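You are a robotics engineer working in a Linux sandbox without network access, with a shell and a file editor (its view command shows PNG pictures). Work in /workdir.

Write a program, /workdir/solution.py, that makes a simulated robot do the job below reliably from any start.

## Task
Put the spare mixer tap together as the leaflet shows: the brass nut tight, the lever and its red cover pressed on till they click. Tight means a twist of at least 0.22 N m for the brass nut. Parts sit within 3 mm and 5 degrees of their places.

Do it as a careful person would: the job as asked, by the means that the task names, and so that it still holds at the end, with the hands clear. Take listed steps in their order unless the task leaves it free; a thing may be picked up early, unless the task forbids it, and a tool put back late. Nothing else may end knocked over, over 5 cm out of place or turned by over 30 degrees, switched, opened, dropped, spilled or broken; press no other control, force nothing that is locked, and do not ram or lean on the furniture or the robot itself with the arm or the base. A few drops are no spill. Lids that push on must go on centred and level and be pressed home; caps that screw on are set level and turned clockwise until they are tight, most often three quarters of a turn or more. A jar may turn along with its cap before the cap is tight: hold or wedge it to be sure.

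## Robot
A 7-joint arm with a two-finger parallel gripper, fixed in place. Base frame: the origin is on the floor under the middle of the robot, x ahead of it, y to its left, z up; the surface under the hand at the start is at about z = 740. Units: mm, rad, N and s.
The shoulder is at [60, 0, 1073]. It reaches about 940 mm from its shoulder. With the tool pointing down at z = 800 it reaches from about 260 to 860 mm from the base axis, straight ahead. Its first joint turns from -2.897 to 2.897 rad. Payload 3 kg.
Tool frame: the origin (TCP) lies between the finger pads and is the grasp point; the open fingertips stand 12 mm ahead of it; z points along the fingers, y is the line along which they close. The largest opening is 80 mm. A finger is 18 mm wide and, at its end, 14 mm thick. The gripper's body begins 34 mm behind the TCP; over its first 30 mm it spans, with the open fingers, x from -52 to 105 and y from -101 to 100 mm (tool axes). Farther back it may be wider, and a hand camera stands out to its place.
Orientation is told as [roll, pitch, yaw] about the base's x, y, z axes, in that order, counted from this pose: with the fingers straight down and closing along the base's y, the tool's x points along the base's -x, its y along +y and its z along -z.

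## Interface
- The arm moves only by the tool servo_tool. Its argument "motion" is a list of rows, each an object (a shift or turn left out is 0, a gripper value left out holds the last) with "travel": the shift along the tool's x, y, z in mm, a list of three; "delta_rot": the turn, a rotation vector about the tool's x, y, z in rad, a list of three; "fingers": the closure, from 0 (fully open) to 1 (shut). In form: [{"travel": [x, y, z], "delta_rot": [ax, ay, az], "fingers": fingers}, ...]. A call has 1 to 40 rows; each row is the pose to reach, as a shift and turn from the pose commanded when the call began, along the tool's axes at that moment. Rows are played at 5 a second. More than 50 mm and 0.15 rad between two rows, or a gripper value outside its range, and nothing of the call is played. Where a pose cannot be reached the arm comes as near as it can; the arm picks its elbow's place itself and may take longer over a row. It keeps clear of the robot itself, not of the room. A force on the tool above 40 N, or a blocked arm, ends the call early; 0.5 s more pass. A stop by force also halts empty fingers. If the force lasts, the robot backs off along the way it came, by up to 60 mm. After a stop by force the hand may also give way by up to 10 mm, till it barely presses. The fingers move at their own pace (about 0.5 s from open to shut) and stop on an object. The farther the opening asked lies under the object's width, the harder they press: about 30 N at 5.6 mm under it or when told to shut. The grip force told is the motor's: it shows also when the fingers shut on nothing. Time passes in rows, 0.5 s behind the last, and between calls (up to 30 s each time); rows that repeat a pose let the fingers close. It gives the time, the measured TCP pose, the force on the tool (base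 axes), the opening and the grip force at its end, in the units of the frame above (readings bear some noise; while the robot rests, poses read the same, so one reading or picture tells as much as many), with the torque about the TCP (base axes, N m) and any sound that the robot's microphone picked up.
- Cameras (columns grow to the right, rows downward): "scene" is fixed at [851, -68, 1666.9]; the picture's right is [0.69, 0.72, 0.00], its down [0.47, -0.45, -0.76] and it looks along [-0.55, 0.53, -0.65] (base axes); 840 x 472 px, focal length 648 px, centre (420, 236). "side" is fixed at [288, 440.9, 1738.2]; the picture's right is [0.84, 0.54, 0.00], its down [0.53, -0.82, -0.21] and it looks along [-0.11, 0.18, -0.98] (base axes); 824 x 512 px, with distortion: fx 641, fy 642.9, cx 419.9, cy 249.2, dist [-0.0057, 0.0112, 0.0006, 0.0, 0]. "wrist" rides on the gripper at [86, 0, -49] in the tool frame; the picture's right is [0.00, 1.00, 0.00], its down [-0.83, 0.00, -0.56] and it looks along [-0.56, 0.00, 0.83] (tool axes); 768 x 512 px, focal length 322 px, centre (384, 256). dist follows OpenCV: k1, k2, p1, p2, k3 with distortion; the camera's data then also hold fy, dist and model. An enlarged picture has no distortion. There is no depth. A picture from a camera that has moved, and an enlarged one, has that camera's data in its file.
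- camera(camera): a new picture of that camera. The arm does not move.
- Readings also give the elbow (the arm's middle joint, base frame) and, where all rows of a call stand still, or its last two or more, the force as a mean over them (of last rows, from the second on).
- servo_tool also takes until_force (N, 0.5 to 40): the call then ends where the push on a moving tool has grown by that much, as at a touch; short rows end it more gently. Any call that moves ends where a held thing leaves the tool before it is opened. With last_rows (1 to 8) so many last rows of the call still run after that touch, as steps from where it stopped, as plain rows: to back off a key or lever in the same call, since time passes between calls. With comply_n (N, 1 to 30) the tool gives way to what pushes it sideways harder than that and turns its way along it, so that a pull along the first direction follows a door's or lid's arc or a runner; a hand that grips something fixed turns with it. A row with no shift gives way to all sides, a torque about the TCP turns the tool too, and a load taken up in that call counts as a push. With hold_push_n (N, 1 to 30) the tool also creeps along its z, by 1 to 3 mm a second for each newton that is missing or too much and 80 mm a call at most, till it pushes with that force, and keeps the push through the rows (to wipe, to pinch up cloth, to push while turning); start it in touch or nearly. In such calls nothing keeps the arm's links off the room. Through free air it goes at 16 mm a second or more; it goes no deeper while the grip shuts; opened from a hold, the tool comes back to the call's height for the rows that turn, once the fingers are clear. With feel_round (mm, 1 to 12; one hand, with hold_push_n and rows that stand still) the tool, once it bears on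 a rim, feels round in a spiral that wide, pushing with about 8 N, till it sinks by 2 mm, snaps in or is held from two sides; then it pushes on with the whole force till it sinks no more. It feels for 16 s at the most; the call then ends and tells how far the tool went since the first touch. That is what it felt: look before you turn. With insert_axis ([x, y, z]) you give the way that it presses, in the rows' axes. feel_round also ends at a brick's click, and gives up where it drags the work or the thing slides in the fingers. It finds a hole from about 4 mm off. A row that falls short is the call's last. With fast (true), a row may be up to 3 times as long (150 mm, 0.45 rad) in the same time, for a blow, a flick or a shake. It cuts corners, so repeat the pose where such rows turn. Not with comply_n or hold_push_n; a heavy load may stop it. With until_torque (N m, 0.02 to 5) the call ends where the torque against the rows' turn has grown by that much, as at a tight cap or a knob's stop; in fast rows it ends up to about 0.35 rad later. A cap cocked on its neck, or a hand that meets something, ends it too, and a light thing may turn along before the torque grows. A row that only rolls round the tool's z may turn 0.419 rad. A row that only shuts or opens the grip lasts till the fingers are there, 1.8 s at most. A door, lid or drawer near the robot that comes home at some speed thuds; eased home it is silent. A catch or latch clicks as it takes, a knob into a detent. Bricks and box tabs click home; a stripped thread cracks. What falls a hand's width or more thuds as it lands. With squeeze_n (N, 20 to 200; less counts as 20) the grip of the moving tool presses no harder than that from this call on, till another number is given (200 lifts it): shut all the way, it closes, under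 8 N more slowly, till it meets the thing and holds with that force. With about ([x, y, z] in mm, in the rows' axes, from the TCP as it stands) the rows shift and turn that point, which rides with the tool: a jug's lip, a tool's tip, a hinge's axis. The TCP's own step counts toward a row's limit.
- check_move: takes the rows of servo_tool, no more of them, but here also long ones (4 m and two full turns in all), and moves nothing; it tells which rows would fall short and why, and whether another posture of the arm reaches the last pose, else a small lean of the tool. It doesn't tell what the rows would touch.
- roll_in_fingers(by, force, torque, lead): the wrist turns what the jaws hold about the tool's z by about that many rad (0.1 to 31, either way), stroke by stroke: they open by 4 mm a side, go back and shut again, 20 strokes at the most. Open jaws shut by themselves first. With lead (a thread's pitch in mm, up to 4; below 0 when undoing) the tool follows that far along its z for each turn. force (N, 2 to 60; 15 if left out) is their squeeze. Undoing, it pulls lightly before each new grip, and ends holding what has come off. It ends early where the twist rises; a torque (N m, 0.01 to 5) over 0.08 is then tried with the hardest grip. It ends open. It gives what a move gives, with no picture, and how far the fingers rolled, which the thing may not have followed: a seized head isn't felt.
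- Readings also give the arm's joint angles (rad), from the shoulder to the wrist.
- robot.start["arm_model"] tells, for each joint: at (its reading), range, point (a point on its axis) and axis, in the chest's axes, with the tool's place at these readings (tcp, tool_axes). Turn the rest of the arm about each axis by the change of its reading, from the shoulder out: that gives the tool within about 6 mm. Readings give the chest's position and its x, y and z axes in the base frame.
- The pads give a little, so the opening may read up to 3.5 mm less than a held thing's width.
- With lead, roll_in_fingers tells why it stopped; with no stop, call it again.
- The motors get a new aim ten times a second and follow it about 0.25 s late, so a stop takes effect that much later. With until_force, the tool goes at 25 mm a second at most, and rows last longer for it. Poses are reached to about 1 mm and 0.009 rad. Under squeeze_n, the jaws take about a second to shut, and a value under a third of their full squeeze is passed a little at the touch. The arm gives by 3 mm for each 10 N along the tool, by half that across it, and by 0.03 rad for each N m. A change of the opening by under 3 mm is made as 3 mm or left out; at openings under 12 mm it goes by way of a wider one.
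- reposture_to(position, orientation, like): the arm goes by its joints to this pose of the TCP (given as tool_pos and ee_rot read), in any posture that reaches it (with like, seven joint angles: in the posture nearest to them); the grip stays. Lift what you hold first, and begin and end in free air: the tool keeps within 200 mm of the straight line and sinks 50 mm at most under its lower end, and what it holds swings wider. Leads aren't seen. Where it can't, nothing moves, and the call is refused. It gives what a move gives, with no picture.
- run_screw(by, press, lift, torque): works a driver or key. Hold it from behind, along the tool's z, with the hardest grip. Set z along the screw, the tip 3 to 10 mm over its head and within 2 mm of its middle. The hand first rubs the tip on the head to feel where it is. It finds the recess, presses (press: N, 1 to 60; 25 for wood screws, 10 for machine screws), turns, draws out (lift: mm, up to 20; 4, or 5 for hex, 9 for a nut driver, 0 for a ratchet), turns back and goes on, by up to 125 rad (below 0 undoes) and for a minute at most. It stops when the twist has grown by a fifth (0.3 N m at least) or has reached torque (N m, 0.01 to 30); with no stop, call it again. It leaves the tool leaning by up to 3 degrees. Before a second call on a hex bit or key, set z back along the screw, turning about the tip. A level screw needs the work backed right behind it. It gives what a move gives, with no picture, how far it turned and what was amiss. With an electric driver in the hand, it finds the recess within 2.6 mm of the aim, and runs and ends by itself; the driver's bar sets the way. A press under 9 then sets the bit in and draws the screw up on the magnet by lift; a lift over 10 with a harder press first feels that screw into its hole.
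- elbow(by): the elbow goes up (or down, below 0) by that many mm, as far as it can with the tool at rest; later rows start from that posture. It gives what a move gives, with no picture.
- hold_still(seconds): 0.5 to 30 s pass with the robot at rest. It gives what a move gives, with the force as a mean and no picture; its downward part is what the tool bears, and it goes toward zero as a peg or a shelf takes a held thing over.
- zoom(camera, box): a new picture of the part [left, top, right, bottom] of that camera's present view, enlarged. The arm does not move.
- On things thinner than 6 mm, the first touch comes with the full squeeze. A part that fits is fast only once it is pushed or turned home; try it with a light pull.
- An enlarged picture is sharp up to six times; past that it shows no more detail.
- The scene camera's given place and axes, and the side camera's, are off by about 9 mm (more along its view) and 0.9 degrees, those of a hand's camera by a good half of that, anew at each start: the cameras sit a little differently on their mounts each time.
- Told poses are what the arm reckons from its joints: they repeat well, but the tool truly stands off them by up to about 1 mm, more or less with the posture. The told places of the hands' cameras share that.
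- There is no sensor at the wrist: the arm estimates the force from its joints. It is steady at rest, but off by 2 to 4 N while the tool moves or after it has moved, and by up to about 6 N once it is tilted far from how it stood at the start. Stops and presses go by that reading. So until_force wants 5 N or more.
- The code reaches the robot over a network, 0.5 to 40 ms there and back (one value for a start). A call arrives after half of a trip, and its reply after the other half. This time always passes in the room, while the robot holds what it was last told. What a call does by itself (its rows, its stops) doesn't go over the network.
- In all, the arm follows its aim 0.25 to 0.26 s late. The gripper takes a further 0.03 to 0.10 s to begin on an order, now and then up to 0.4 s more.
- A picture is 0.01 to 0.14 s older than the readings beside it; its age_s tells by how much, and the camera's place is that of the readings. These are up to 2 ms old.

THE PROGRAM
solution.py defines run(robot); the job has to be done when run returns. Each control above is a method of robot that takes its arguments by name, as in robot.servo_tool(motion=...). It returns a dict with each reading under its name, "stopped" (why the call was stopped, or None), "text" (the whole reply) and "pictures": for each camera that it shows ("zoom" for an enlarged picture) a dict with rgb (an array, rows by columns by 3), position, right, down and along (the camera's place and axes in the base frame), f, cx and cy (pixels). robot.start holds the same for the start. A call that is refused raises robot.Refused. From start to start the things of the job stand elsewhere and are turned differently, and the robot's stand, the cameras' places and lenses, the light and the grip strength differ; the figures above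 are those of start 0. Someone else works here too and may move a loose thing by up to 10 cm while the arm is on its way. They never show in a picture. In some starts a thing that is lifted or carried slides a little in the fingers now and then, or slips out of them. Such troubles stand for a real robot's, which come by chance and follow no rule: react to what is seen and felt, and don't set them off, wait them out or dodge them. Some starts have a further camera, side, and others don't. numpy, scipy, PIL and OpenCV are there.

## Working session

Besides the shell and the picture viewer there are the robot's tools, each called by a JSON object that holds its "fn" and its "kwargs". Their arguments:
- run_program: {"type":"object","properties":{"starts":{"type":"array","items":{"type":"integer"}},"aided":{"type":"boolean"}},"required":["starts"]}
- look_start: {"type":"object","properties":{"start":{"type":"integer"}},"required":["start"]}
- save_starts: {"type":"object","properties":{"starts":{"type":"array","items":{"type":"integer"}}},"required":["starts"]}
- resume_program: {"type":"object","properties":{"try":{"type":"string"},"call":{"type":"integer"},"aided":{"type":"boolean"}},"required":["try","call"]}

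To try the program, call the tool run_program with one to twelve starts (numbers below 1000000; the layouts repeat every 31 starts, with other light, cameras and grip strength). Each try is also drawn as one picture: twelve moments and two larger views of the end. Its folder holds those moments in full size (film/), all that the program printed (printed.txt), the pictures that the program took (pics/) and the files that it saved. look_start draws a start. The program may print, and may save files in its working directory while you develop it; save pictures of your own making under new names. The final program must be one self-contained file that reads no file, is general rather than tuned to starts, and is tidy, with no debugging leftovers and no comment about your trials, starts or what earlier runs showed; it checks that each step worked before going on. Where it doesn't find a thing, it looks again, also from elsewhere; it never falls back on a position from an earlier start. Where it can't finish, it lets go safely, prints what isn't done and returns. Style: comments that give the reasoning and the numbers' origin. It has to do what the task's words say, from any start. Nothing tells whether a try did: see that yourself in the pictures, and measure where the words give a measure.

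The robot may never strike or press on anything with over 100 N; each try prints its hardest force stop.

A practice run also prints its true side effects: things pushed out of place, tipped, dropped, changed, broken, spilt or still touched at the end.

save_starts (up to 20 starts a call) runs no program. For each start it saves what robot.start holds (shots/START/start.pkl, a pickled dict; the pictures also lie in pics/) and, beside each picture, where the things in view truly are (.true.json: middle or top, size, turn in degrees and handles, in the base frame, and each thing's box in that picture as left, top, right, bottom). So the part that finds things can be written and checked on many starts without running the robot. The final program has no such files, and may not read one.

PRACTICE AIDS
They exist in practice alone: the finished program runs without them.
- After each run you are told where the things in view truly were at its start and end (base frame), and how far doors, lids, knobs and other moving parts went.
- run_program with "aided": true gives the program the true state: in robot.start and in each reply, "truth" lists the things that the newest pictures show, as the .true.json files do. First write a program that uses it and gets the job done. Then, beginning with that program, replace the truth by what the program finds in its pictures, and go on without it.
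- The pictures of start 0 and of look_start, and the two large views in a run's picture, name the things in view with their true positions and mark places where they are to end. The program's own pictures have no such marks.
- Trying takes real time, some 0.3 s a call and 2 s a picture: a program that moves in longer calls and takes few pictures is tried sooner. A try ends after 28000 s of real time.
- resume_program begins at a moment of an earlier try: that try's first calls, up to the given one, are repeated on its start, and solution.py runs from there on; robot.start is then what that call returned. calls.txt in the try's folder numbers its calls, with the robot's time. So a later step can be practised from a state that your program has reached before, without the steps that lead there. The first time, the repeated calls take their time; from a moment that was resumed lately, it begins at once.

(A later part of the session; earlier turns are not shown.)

View /workdir/pics/a.png

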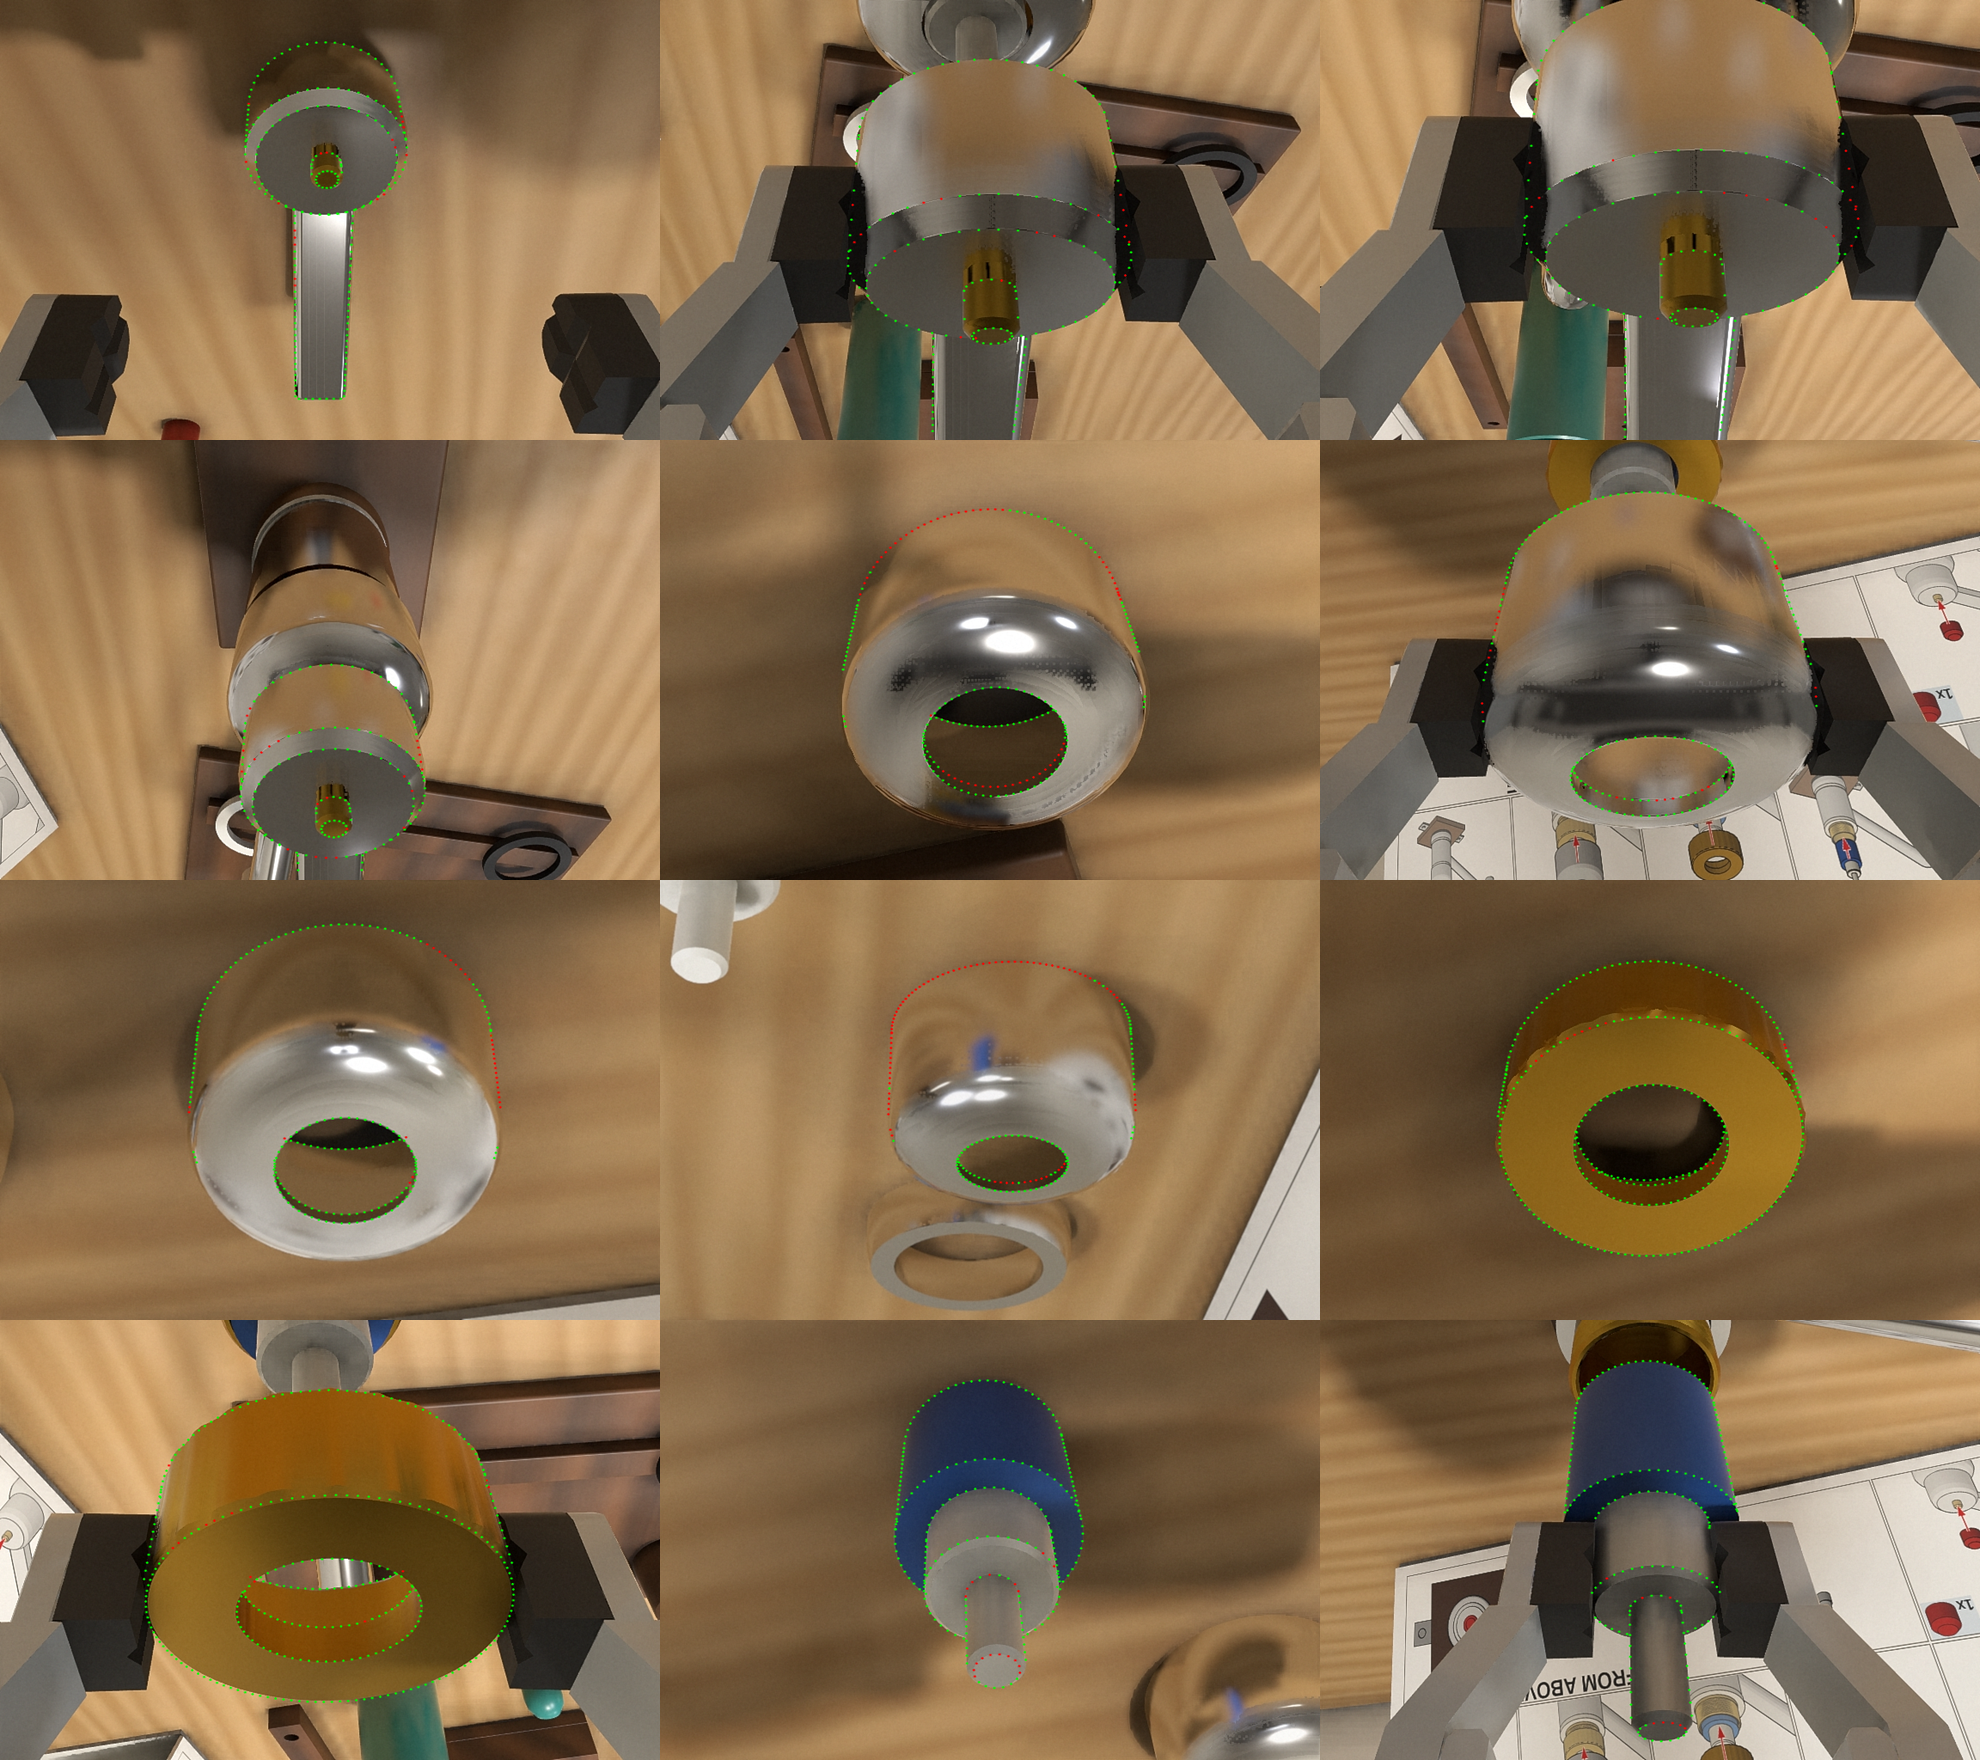

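```bash
cd /workdir && ls && wc -l src/*.py && cat src/a_base.py src/b_shapes.py
```

```text
cal.pkl
dev.py
exp
h.py
he0.npy
he9.npy
m8.pkl
mont.py
pics
refine.py
runs
shots
solution.py
src
start0
t1.py
t10.py
t11.py
t12.py
t13.py
t14.py
t15.py
t16.py
t17.py
t18.py
t19.py
t2.py
t20.py
t21.py
t3.py
t4.py
t5.py
t6.py
t7.py
t8.py
t9.py
tab.py
  110 src/a_base.py
  215 src/b_shapes.py
  289 src/c_vision.py
   14 src/d_find0.py
  117 src/e_arm.py
  745 total
"""Puts the spare mixer tap together as its leaflet shows.

All measuring is done with the hand camera. Colours tell roughly where a part is; the edges of a model of
the part then tell its pose to a fraction of a millimetre. Lengths are in mm, angles in rad, forces in N.
"""
import itertools

import cv2
import numpy as np
from scipy.ndimage import gaussian_filter1d, maximum_filter
from scipy.spatial.transform import Rotation
from scipy.stats import norm, qmc

TABLE = 740.0                       # height of the bench, as the task gives it
X, Y, Z = np.eye(3)


class Trouble(Exception):
    """A step did not work out; the text says what."""


# ---------------------------------------------------------------------------------------------- geometry

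def unit(v):
    v = np.asarray(v, float)
    return v / (np.linalg.norm(v, axis=-1, keepdims=True) + 1e-12)


def turn(vector):
    return Rotation.from_rotvec(vector).as_matrix()


def turn_of(matrix):
    return Rotation.from_matrix(matrix).as_rotvec()


def heading(v):
    return float(np.arctan2(v[1], v[0]))


def level(angle):
    return np.array([np.cos(angle), np.sin(angle), 0.0])


def wrap(angle):
    return (angle + np.pi) % (2 * np.pi) - np.pi


def angle_between(a, b):
    return float(np.arccos(np.clip(unit(a) @ unit(b), -1, 1)))


def turn_onto(a, b):
    """The smallest turn that takes direction a to direction b."""
    axis = np.cross(a, b)
    if np.linalg.norm(axis) < 1e-9:
        axis = np.cross(a, X if abs(unit(a)[0]) < 0.9 else Y)
    return turn(unit(axis) * angle_between(a, b))


def ramp(value, low, high):
    return np.clip((value - low) / (high - low), 0, 1)


class Pose:
    """A rigid placement. Called with points, it places them."""

    def __init__(self, R=np.eye(3), t=(0, 0, 0)):
        self.R, self.t = np.array(R, float), np.array(t, float)

    def __call__(self, points):
        return np.asarray(points, float) @ self.R.T + self.t

    def __matmul__(self, other):
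        return Pose(self.R @ other.R, self(other.t))

    def inv(self):
        return Pose(self.R.T, -self.t @ self.R)

    def shifted(self, by):
        return Pose(self.R, self.t + by)

    def twisted(self, twist):
        """Shifted by twist[:3] and turned about its own origin by twist[3:]."""
        return Pose(turn(twist[3:6]) @ self.R, self.t + twist[:3])

    def toward(self, other, share):
        return self.twisted(share * np.r_[other.t - self.t, turn_of(other.R @ self.R.T)])

    @property
    def axis(self):
        return self.R[:, 2]

    @property
    def tilt(self):
        return angle_between(self.axis, Z)

    @property
    def yaw(self):
        return heading(self.R[:, 0])


def standing(place, yaw=0.0):
    return Pose(turn(Z * yaw), place)


def fingers_down(yaw):
    """Tool axes with the fingers straight down; the hand camera then looks along the heading `yaw`."""
    return turn(Z * yaw) @ np.diag([-1.0, 1.0, -1.0])


# ------------------------------------------------------------------------------------------------ shapes

class Turned:
    """A solid of revolution.

    `outline` runs (radius, height) from the bottom outward, up and back in. `rims` are the indices of the
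    corners that show as a crisp circle.
    """
    CELL = 0.25

    def __init__(self, outline, stuff, rims=(), at=(0, 0, 0), axis=Z):
        self.outline, self.stuff, self.rims = np.array(outline, float), stuff, rims
        self.frame = Pose(turn_onto(Z, axis), at)
        self.low = self.outline[:, 1].min()
        cells = (self.outline - [0, self.low]) / self.CELL
        self.section = np.zeros(np.ceil(cells.max(0)[::-1]).astype(int) + 2, np.uint8)
        cv2.fillPoly(self.section, [np.round(cells).astype(np.int32)], 1)
        self.section = cv2.erode(self.section, None)        # so that a grazing line of sight passes

    def faces(self):
        """Each piece of the outline with its outward normal, as (radial, axial)."""
        for a, b in zip(self.outline, np.roll(self.outline, -1, 0)):
            if a[0] + b[0] > 0:
                yield a, b, unit([b[1] - a[1], a[0] - b[0]])

    def holds(self, points):
        q = self.frame.inv()(points)
        col = np.round(np.hypot(q[..., 0], q[..., 1]) / self.CELL).astype(int)
        row = np.round((q[..., 2] - self.low) / self.CELL).astype(int)
        rows, cols = self.section.shape
        return (row >= 0) & (self.section[np.clip(row, 0, rows - 1), np.minimum(col, cols - 1)] > 0)

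    def skin(self, step):
        points, normals = [], []
        for a, b, n in self.faces():
            count = max(1, round(np.linalg.norm(b - a) / step))
            for r, h in a + np.outer((np.arange(count) + 0.5) / count, b - a):
                out = ring(max(6, round(2 * np.pi * r / step)))
                points.append(r * out + h * Z)
                normals.append(n[0] * out + n[1] * Z)
        return self.frame(np.vstack(points)), np.vstack(normals) @ self.frame.R.T

    def edges(self, eye, up, step):
        """Points on the edges that a camera at `eye` may see, and the edges' directions there."""
        eye, up = self.frame.inv()(eye), up @ self.frame.R
        points, along = [np.zeros((0, 3))], [np.zeros((0, 3))]
        for r, h in self.outline[list(self.rims)]:
            out = ring(max(16, round(2 * np.pi * r / step)))
            points.append(r * out + h * Z)
            along.append(np.cross(Z, out))
        for a, b, n in self.faces():
            length = np.linalg.norm(b - a)
            if n[0] < 0.9 or length < 4:
                continue
            out = ring(360)
            normals = n[0] * out + n[1] * Z
            to_eye = unit(eye - (a[0] + b[0]) / 2 * out - (a[1] + b[1]) / 2 * Z)
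            facing = (normals * to_eye).sum(1)
            lines = np.sign(facing) != np.sign(np.roll(facing, 1))
            if self.stuff == 'chrome':
                # Chrome mirrors the bench below the horizon and the room above it. That border is sharper
                # than the outline. The bench's edge lies about 0.1 rad under the true horizon.
                rise = (2 * facing[:, None] * normals - to_eye) @ up + 0.1
                lines |= (np.sign(rise) != np.sign(np.roll(rise, 1))) & (facing > 0.25) & (abs(up[2]) < 0.6)
            count = max(2, round(length / step))
            profile = a + np.outer((np.arange(count) + 0.5) / count, b - a)
            for o in out[lines]:
                points.append(np.outer(profile[:, 0], o) + np.outer(profile[:, 1], Z))
                along.append(np.tile(unit((b - a)[0] * o + (b - a)[1] * Z), (count, 1)))
        return self.frame(np.vstack(points)), np.vstack(along) @ self.frame.R.T


class Block:
    """A box between two corners. Of its edges only those round its top are taken as crisp."""

    def __init__(self, low, high, stuff, frame=Pose(), rounding=0.0):
        self.half = (np.array(high, float) - low) / 2
        self.frame = frame @ Pose(t=np.array(low) + self.half)
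        self.stuff, self.rounding = stuff, rounding

    def holds(self, points):
        return (abs(self.frame.inv()(points)) < self.half - 0.3 * self.rounding).all(-1)

    def distance(self, points):
        beyond = abs(self.frame.inv()(points)) - self.half
        return np.linalg.norm(np.maximum(beyond, 0), axis=-1) + np.minimum(beyond.max(-1), 0)

    def skin(self, step):
        points, normals = [], []
        for k, side in itertools.product(range(3), (-1, 1)):
            ticks = [np.linspace(-h, h, max(2, round(2 * h / step) + 1)) for h in self.half]
            ticks[k] = [side * self.half[k]]
            points.append(np.stack(np.meshgrid(*ticks), -1).reshape(-1, 3))
            normals.append(np.tile(side * np.eye(3)[k], (len(points[-1]), 1)))
        return self.frame(np.vstack(points)), np.vstack(normals) @ self.frame.R.T

    def edges(self, eye, up, step):
        corners = (self.half - 0.3 * self.rounding) * [[-1, -1, 1], [1, -1, 1], [1, 1, 1], [-1, 1, 1]]
        return Lines(self.frame(np.stack([corners, np.roll(corners, -1, 0)], 1))).edges(eye, up, step)


class Lines:
    """Straight edges without a body."""

    def __init__(self, ends):
        self.ends = np.array(ends, float)

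    def holds(self, points):
        return np.zeros(points.shape[:-1], bool)

    def edges(self, eye, up, step):
        points, along = [], []
        for a, b in self.ends:
            count = max(2, round(np.linalg.norm(b - a) / step))
            points.append(a + np.outer((np.arange(count) + 0.5) / count, b - a))
            along.append(np.tile(unit(b - a), (count, 1)))
        return np.vstack(points), np.vstack(along)


def ring(count):
    angles = np.arange(count) * 2 * np.pi / count
    return np.c_[np.cos(angles), np.sin(angles), np.zeros(count)]


def rod(start, end, radius, stuff):
    span = np.array(end, float) - start
    length = np.linalg.norm(span)
    return Turned([(0, 0), (radius, 0), (radius, length), (0, length)], stuff, at=start, axis=span)


def washer(inner, outer, height, stuff):
    return Turned([(inner, 0), (outer, 0), (outer, height), (inner, height)], stuff, rims=(0, 1, 2, 3))


class Shape:
    """A rigid thing made of solids, with points spread over its surface."""
    SIGHT = np.r_[0.9:12:0.9, 12:60:2.4, 60:160:5]       # where a line of sight is tested for cover

    def __init__(self, *solids, step=3.0):
        self.solids = solids
        bodies = [s for s in solids if not isinstance(s, Lines)]
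        skins = [s.skin(step) for s in bodies]
        points, normals = (np.vstack(v) for v in zip(*skins))
        stuff = np.concatenate([[s.stuff] * len(p) for s, (p, _) in zip(bodies, skins)])
        bare = ~self.holds(points + 0.8 * normals)
        self.points, self.normals, self.stuff = points[bare], normals[bare], stuff[bare]
        self.middle = (self.points.min(0) + self.points.max(0)) / 2

    def holds(self, points):
        return np.any([s.holds(points) for s in self.solids], 0)

    def hides(self, points, eye):
        return self.holds(points[:, None] + unit(eye - points)[:, None] * self.SIGHT[:, None]).any(1)

    def edges(self, eye, up, step):
        points, along = (np.vstack(v) for v in zip(*[s.edges(eye, up, step) for s in self.solids]))
        seen = ~self.hides(points, eye)
        return points[seen], along[seen]


# The kit's sizes were measured with the hand camera. Each part's origin is the middle of its bottom face,
# z is up as it sits in the tap, and the spout's pipe and the lever's handle point along -x.
PLATE_TOP, POST_TOP = 10.0, 115.0
BODY = Shape(
    Turned([(0, PLATE_TOP), (20.55, PLATE_TOP), (20.55, 100), (20.55, 113.8), (17.85, 114), (17.85, 85), (0, 85)],
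           'brass', rims=(2, 3, 4)),
    Block((-50, -50, 0), (50, 50, 10.6), 'dark', rounding=0.5),
    Block((-72, -12.2, 0), (-49.5, 12.2, 1.7), 'chrome'), Block((49.5, -12.2, 0), (72, 12.2, 1.7), 'chrome'), step=4.0)

SHAPES = {
    'base seal': Shape(washer(21.5, 28.6, 5, 'black')),
    'plinth ring': Shape(Turned([(21.3, 0), (29.6, 0), (28.3, 14), (21.3, 14)], 'chrome', rims=(1, 2, 3))),
    'slip ring': Shape(washer(21.1, 28.2, 5, 'white')),
    'spout': Shape(
        Turned([(21.1, 0), (27.5, 0), (27.5, 55), (21.1, 55)], 'chrome', rims=(0, 1, 2, 3)),
        rod((-26, 0, 26), (-143, 0, 76.5), 9.8, 'chrome'), rod((-143, 0, 76.5), (-158, 0, 76), 9.8, 'chrome'),
        rod((-158, 0, 76), (-164, 0, 63), 9.8, 'chrome'), rod((-164, 0, 63), (-164, 0, 50), 9.8, 'chrome'),
        Turned([(0, 40), (11.5, 40), (11.5, 51), (0, 51)], 'chrome', rims=(1, 2), at=(-164, 0, 0))),
    'cartridge': Shape(
        Turned([(0, 0), (16, 0), (17.4, 1.5), (17.4, 34), (0, 34)], 'blue', rims=(2, 3)),
        Turned([(0, 34), (11.5, 34), (11.5, 49), (10.5, 50), (0, 50)], 'white', rims=(1, 2)),
        Turned([(0, 50), (4.5, 50), (4.5, 67), (3.5, 68), (0, 68)], 'white', rims=(1, 3)), step=2.0),
    'brass nut': Shape(Turned([(21, 0), (25, 0), (25, 16), (24.2, 17), (12.4, 17), (12.4, 12), (21, 12)],
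                              'brass', rims=(0, 1, 3, 4, 5))),
    'dome cover': Shape(Turned([(26.5, 0), (29, 0), (29, 24), (27.5, 29), (24, 33), (18.5, 35.3), (12.7, 36),
                                (12.7, 33), (22, 31), (26.5, 24)], 'chrome', rims=(0, 1, 6))),
    'lever': Shape(
        Turned([(0, 0), (21.4, 0), (21.4, 23), (18.1, 26), (0, 26)], 'chrome', rims=(1, 2, 3)),
        Turned([(0, 26), (3.7, 26), (3.7, 31), (2.7, 32), (0, 32)], 'brass', rims=(3,)),
        Block((-80, -9, -6.5), (0, 9, 0), 'chrome', Pose(turn(Y * 0.19), (-18, 0, 21)), rounding=2.0), step=2.5),
    'red cover': Shape(Turned([(0, 0), (9, 0), (9, 9.7), (6, 13), (0, 13)], 'red', rims=(1, 2, 3)), step=2.0),
}


def finger_edges(opening):
    """The crisp edges of both fingers as the hand camera sees them, in the tool frame."""
    ends = np.array([[(7.6, 1.5, 10.1), (7.6, 13, 10.1)],         # outline of the tip
                     [(8.4, 9.3, -5), (7.7, 9.6, 8.5)],           # black pad against white finger
                     [(-8.7, 0.8, -5.7), (-8.7, 7.3, -5.7)],      # far edge of the pad's back
                     [(-8.7, -0.1, -5), (-8.7, -0.1, 0)],               # far edge of the pad's face
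                     [(-7.5, 8.05, -5.9), (7, 8.05, -5.9)]])        # pad's back against the finger
    ends = ends + [0, opening / 2, 0]
    return Lines(np.vstack([ends, ends * [1, -1, 1]]))


def finger_blocks(opening):
    """Pads and shanks of both fingers in the tool frame: 18 wide, 14 thick, ending 12 past the TCP."""
    blocks = []
    for side in (1, -1):
        for inner, outer, half, back, front in ((0, 14.5, 9, -7, 12), (8, 26, 10.5, -36, -7)):
            y = sorted(side * (opening / 2 + np.array([inner, outer])))
            blocks.append(Block((-half, y[0], back), (half, y[1], front), 'black'))
    return blocks
```

```bash
cd /workdir && cat src/c_vision.py src/d_find0.py
```

```text
# ---------------------------------------------------------------------------------------------- pictures

# The hand camera's place in the tool frame as the task gives it: columns are right, down and along.
MOUNT = Pose(turn(Y * -0.598) @ np.array([[0, -1, 0], [1, 0, 0], [0, 0, 1]]), (86, 0, -49))


def log_colours(rgb, blur):
    """Brightness, warmth (red over blue) and greenness. Light and colour cast only add constants to these."""
    c = np.log(cv2.GaussianBlur(rgb.astype(np.float32), (0, 0), blur) + 8)
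    return np.dstack([c[..., :2].mean(2), c[..., 0] - c[..., 2], c[..., 1] - (c[..., 0] + c[..., 2]) / 2])


def bench_colour(rgb):
    c = log_colours(rgb, 1.0).reshape(-1, 3)
    wood = (c[:, 0] > 4.2) & (abs(c[:, 1] - 0.8) < 0.4) & (abs(c[:, 2] - 0.07) < 0.1)
    return np.median(c[wood], 0) if wood.mean() > 0.03 else None


def stuff_map(colours, stuff):
    """How much each pixel looks like the material, from 0 to 1. Colours are counted from the bench's.

    Measured (warmth, greenness): grey (-0.5, -0.04), brass (0.8 and more, 0.35), red (0.6, -0.55),
    blue (-1.5, -0.1), teal (-0.9, 0.4). Dark wood has the bench's hue and is 0.7 to 0.9 darker.
    """
    light, warm, green = np.moveaxis(colours, -1, 0)
    if stuff in ('chrome', 'white', 'black'):
        grey = ramp(warm, -0.17, -0.33) * ramp(warm, -1.05, -0.85) * ramp(abs(green + 0.04), 0.22, 0.14)
        return grey * {'chrome': ramp(light, -1.3, -0.8), 'white': ramp(light, -0.25, 0.15),
                       'black': ramp(light, -0.35, -0.7)}[stuff]
    if stuff == 'brass':
        return ramp(green, 0.09, 0.18) * ramp(warm, 0.05, 0.3)
    if stuff == 'red':
        return ramp(green, -0.18, -0.32) * ramp(warm, -0.2, 0.05)
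    if stuff == 'blue':
        return ramp(warm, -0.85, -1.1) * ramp(green, 0.15, 0.03)
    if stuff == 'teal':
        return ramp(green, 0.1, 0.2) * ramp(warm, -0.3, -0.5)
    wood = ramp(warm, -0.35, -0.2) * ramp(warm, 0.7, 0.5) * ramp(abs(green + 0.02), 0.18, 0.1)
    dark = np.maximum(ramp(light, -0.4, -0.65), ramp(green, -0.02, -0.045) * ramp(light, -0.05, -0.25))
    return wood * (dark if stuff == 'dark' else 1 - dark)


class View:
    """A picture and its camera. For the hand camera, `mount` replaces the told place on the gripper."""

    def __init__(self, picture, bench, mount=None, opening=80.0):
        self.rgb = picture['rgb']
        self.focal = picture['f']
        self.centre = np.array([picture['cx'], picture['cy']]) - 0.5
        axes = Rotation.from_matrix(np.c_[picture['right'], picture['down'], picture['along']]).as_matrix()
        self.camera = Pose(axes, picture['position'])
        self.colours = (log_colours(self.rgb, 0.8) - bench).astype(np.float32)
        self.maps = {}
        self.fingers, self.opening = [], opening
        if mount is not None:
            self.tool = self.camera @ MOUNT.inv()
            self.camera = self.tool @ mount
            self.fingers = finger_blocks(opening)

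    def project(self, points):
        q = self.camera.inv()(points)
        return self.centre + self.focal * q[..., :2] / np.maximum(q[..., 2:], 1e-3)

    def open_pixels(self):
        """1 where the picture shows the room, 0 where a finger is in the way."""
        if 'open' not in self.maps:
            mask = np.ones(self.rgb.shape[:2], np.float32)
            for block in self.fingers:
                corners = block.frame((block.half + 0.5) * list(itertools.product((-1, 1), repeat=3)))
                outline = cv2.convexHull(self.project(self.tool(corners)).astype(np.int32))
                cv2.fillConvexPoly(mask, outline, 0)
            self.maps['open'] = mask
        return self.maps['open']

    def read(self, image, points):
        """The image's values where the points fall, 0 outside of it."""
        pixels = np.clip(self.project(points), -9, 9999).astype(np.float32).reshape(-1, 2)
        count = len(pixels)
        pixels = np.resize(pixels, (count // 1024 + 1, 1024, 2))     # remap takes no very long rows
        values = cv2.remap(image, pixels, None, cv2.INTER_LINEAR).reshape((-1,) + image.shape[2:])
        return values[:count].reshape(points.shape[:-1] + image.shape[2:])

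    def likeness(self, stuff, points):
        if stuff not in self.maps:
            self.maps[stuff] = stuff_map(self.colours, stuff).astype(np.float32)
        return self.read(self.maps[stuff], points)

    def shows(self, points):
        """Which points fall inside the picture with no finger in front of them."""
        pixels = self.project(points)
        seen = ((pixels > 3) & (pixels < np.array(self.rgb.shape[1::-1]) - 4)).all(-1)
        if self.fingers:
            near, eye = self.tool.inv()(points), self.tool.inv()(self.camera.t)
            path = eye + unit(near - eye)[:, None] * np.arange(60.0, 130.0, 2.0)[:, None]
            before = np.arange(60.0, 130.0, 2.0) < np.linalg.norm(near - eye, axis=1)[:, None] - 1
            seen &= ~(np.any([b.holds(path) for b in self.fingers], 0) & before).any(1)
        return seen


def shared_likeness(views, stuff, points):
    """The likeness at points in space, as a mean over the views that show them."""
    shown = [v.read(v.open_pixels(), points) for v in views]
    total = sum(v.likeness(stuff, points) * s for v, s in zip(views, shown))
    return total / np.maximum(sum(shown), min(len(views), 1.5))


# ------------------------------------------------------------------------------------------ edge fitting

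TRIALS = norm.ppf(qmc.Halton(6, seed=0).random(3000) * 0.998 + 0.001)


class Clues:
    """The edges that one view shows near a model's edges.

    For each model point, `across` is the direction that crosses its edge in the picture, and `strength`
    tells how sharp a step in colour lies at each of the `offsets` (mm) along that direction.
    """

    def __init__(self, view, points, along, reach):
        self.view, self.points = view, points
        self.across = unit(np.cross(points - view.camera.t, along))
        self.offsets = np.linspace(-reach, reach, 81)
        pixel = np.linalg.norm(points.mean(0) - view.camera.t) / view.focal if len(points) else 1.0
        self.pixel = pixel
        if not len(points):
            self.strength = np.zeros((0, 81))
            return
        line = points[:, None] + self.across[:, None] * self.offsets[:, None]
        # Three parallel scans, so that grain and edges that run another way count for little.
        scans = [view.read(view.colours, line + (along * k * max(pixel, 0.35))[:, None]) for k in (-2, 0, 2)]
        colours = np.mean(scans, 0) * [1.0, 1.5, 2.0]               # shadows change brightness but not hue
        step = self.offsets[1] - self.offsets[0]
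        blur = max(0.8 * step, 0.7 * pixel, 0.1)
        slope = np.linalg.norm(gaussian_filter1d(colours, blur / step, axis=1, order=1, mode='nearest'), axis=2)
        jump = slope * 2.5 * np.hypot(blur, pixel) / step
        inside = view.read(np.ones(view.rgb.shape[:2], np.float32), line) > 0.99
        self.strength = jump * (maximum_filter(~inside, (1, 9)) == 0)

    def peaks(self, count=4):
        """Offsets and weights of the sharpest steps at each point."""
        s = self.strength
        before, at, after = s[:, :-2], s[:, 1:-1], s[:, 2:]
        height = np.where((at > before) & (at >= after), at, 0)
        where = self.offsets[1:-1] + (self.offsets[1] - self.offsets[0]) * np.clip(
            0.5 * (after - before) / np.maximum(2 * at - before - after, 1e-6), -0.5, 0.5)
        best = np.argsort(-height, 1)[:, :count]
        height = np.take_along_axis(height, best, 1)
        return np.take_along_axis(where, best, 1), height ** 2 / (height ** 2 + 0.2 ** 2)

    def by_thing(self, origin):
        """How a twist of the thing about `origin` moves each point across its edge."""
        return np.c_[self.across, np.cross(self.points - origin, self.across)]

    def by_camera(self):
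        """The same for a twist of the camera in its own axes."""
        R = self.view.camera.R
        return -self.by_thing(self.view.camera.t) @ np.kron(np.eye(2), R)

    def matched(self, within):
        where, weight = self.peaks()
        return (weight * (abs(where) < max(within, 1.2 * self.pixel))).max(1, initial=0)


def gather(view, shape, pose, reach, others=()):
    """Clues for a shape at a pose. `others` are (shape, pose) of things that may stand before it."""
    size = np.ptp(shape.points, axis=0).max()
    points, along = shape.edges(pose.inv()(view.camera.t), Z @ pose.R, min(max(size / 40, 0.8), 2.5))
    points, along = pose(points), along @ pose.R.T
    seen = view.shows(points)
    for other, place in others:
        seen &= ~other.hides(place.inv()(points), place.inv()(view.camera.t))
    return Clues(view, points[seen], along[seen], reach)


def best_twist(effect, clues, spread, offset, reach):
    """The change of the unknowns that lays the most model points on edges.

    `effect` tells how each unknown moves each point, `spread` is each unknown's expected size and `offset`
    how far it has moved already. Many trial changes are scored; the best are polished by least squares.
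    """
    where, weight = (np.vstack(v) for v in zip(*[c.peaks() for c in clues]))
    if len(where) < 12:
        return np.zeros(len(spread))
    effect, offset = effect * spread, offset / spread
    grid = np.linspace(-reach, reach, 61)
    table = (weight[..., None] * np.exp(-0.5 * ((where[..., None] - grid) / (reach / 7)) ** 2)).max(1)
    table[:, [0, -1]] = 0
    # Trials spread as the unknowns do, but no wider than the scans reach.
    shaping = np.linalg.inv(np.linalg.cholesky(np.eye(len(spread)) + effect.T @ effect / len(effect) / (0.3 * reach) ** 2))
    trials = np.zeros((len(TRIALS), len(spread)))
    trials[1:, :6] = TRIALS[1:] * np.linspace(0.3, 1.2, len(TRIALS) - 1)[:, None]
    trials = trials @ shaping
    some = np.arange(0, len(effect), max(1, len(effect) // 300))
    cells = np.clip(np.rint((trials @ effect[some].T / reach + 1) * 30).astype(int), 0, 60)
    trials = trials[np.r_[0, np.argsort(-table[some, cells].sum(1))[:10]]]
    pixel = max(c.pixel for c in clues)
    stiffness = 1 / len(effect) ** 0.5       # points along one edge share their errors
    for width in np.maximum(reach * np.array([0.25, 0.2, 0.15, 0.12, 0.1, 0.08, 0.06]), max(0.7 * pixel, 0.12)):
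        miss = where - (trials @ effect.T)[..., None]
        pull = weight * np.exp(-0.5 * (miss / width) ** 2)
        score = pull.max(2).sum(1) * stiffness - 0.1 * ((trials + offset) ** 2).sum(1)
        pull = pull / (pull.sum(2, keepdims=True) + 0.3) * stiffness / width ** 2
        normal = np.einsum('tn,ni,nj->tij', pull.sum(2), effect, effect, optimize=True) + np.eye(len(spread))
        trials = trials + np.linalg.solve(normal, ((pull * miss).sum(2) @ effect - trials - offset)[..., None])[..., 0]
    return trials[np.argmax(score)] * spread


def fit(views, shape, pose, spread, axes=np.eye(3), reach=8.0, others=()):
    """Lays a shape's edges on the views' edges. Gives the pose and the share of the edges that was found.

    `spread` is how far the given pose may be off: three shifts and three turns along `axes`. With several
    views each may be off sideways by 0.002 rad, as the arm's own error differs from posture to posture.
    """
    to_world = np.kron(np.eye(2), axes)
    loose = 2 * len(views) if len(views) > 1 else 0
    spread = np.r_[np.maximum(spread, [0.01] * 3 + [1e-4] * 3), [0.002] * loose]
    offset = np.zeros(len(spread))
    cameras = [v.camera for v in views]
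    floor = max(1.0, 4 * max(np.linalg.norm(pose.t - v.camera.t) / v.focal for v in views))
    for reach in np.maximum(reach * np.array([1, 0.7, 0.4, 0.2, 0.1]), floor):
        clues = [gather(v, shape, pose, reach, others) for v in views]
        effect = [np.c_[c.by_thing(pose.t) @ to_world, np.zeros((len(c.points), loose))] for c in clues]
        for k in range(loose // 2):
            effect[k][:, 6 + 2 * k:8 + 2 * k] = clues[k].by_camera()[:, 3:5]
        change = best_twist(np.vstack(effect), clues, spread, offset, reach)
        offset += change
        pose = pose.twisted(to_world @ change[:6])
        for k in range(loose // 2):
            views[k].camera = cameras[k] @ Pose(turn(np.r_[offset[6 + 2 * k:8 + 2 * k], 0]))
    found = np.concatenate([gather(v, shape, pose, floor, others).matched(0.45) for v in views])
    for view, camera in zip(views, cameras):
        view.camera = camera
    return pose, float(found.sum() / max(len(found), 30))


def colour_match(views, shape, pose, others=()):
    """The share of the shape's surface that has the right colour in the views; None if too little shows."""
    likes = []
    for view in views:
        eye = pose.inv()(view.camera.t)
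        to_eye = unit(eye - shape.points)
        facing = (shape.normals * to_eye).sum(1)
        mirrored_up = (2 * facing[:, None] * shape.normals - to_eye) @ (Z @ pose.R)
        # Chrome looks grey only where it mirrors the room, not the bench.
        index = np.flatnonzero((facing > 0.25) & ((shape.stuff != 'chrome') | (mirrored_up > 0.15)))
        index = index[::max(1, len(index) // 250)]
        points = pose(shape.points[index])
        seen = view.shows(points) & ~shape.hides(shape.points[index], eye)
        for other, place in others:
            seen &= ~other.hides(place.inv()(points), place.inv()(view.camera.t))
        if seen.sum() >= max(6, 0.25 * len(index)):
            likes.append(np.concatenate([view.likeness(s, points[seen & (shape.stuff[index] == s)])
                                         for s in set(shape.stuff[index][seen])]).mean())
    return float(np.mean(likes)) if likes else None



def calibrate(views, finger_view, body, mount):
    """Finds the camera's true place on the gripper together with the tap body's pose.

    The fingers pin the camera down where parts will be held; the body, seen from all sides, fixes its tilt.
    The task puts the camera's error at some 5 mm and 0.009 rad.
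    """
    def remount():
        for view in views + [finger_view]:
            view.camera = view.tool @ mount

    points, along = finger_edges(finger_view.opening).edges(None, None, 0.4)
    points, along = finger_view.tool(points), along @ finger_view.tool.R.T
    spread = np.array([4, 4, 7, 0.008, 0.008, 0.008, 10, 10, 1.5, 0.1])
    offset = np.zeros(10)
    for stage, reach in enumerate((12, 8, 5, 3, 1.5, 3, 3, 2, 1.5, 1.2, 1.2)):
        remount()
        clues = [Clues(finger_view, points, along, reach)]
        effect = [np.c_[clues[0].by_camera(), np.zeros((len(points), 4))]]
        if stage == 5:
            body = fit(views, BODY, body, [8, 8, 1, 0, 0, 0.1], reach=14)[0]
        if stage >= 5:
            clues += [gather(v, BODY, body, reach) for v in views]
            effect += [np.c_[c.by_camera(), c.by_thing(body.t)[:, [0, 1, 2, 5]]] for c in clues[1:]]
        change = best_twist(np.vstack(effect), clues, spread, offset, reach)
        offset += change
        mount = mount @ Pose(turn(change[3:6]), change[:3])
        body = body.twisted(np.r_[change[6:9], 0, 0, change[9]])
    remount()
    found = [Clues(finger_view, points, along, 1.2).matched(0.45).mean(),
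             np.mean([gather(v, BODY, body, 1.5).matched(0.6).mean() for v in views])]
    return mount, body, min(found)

def post_candidates(views, centre, radius):
    """Places where a tall brass tube stands on a dark plate, the likeliest first."""
    ticks = np.arange(-radius, radius + 1, 6.0)
    floor = np.stack(np.meshgrid(centre[0] + ticks, centre[1] + ticks, [TABLE], indexing='ij'), -1)[:, :, 0]

    def mean(stuff, offsets):
        return np.mean([shared_likeness(views, stuff, floor + o) for o in offsets], 0)

    tube = mean('brass', [h * Z + o for h in (20, 45, 70, 95, 110) for o in ring(3) * 10])
    score = tube * (0.5 + mean('dark', ring(12) * 38 + PLATE_TOP * Z)) - mean('brass', ring(12) * 60 + 60 * Z)
    score[np.linalg.norm(floor[..., :2], axis=-1) > 900] = 0          # beyond the arm: the leaflet's drawings
    peaks = (score == maximum_filter(score, 15)) & (score > 0.35)
    return floor[peaks][np.argsort(-score[peaks])], np.sort(-score[peaks])
```

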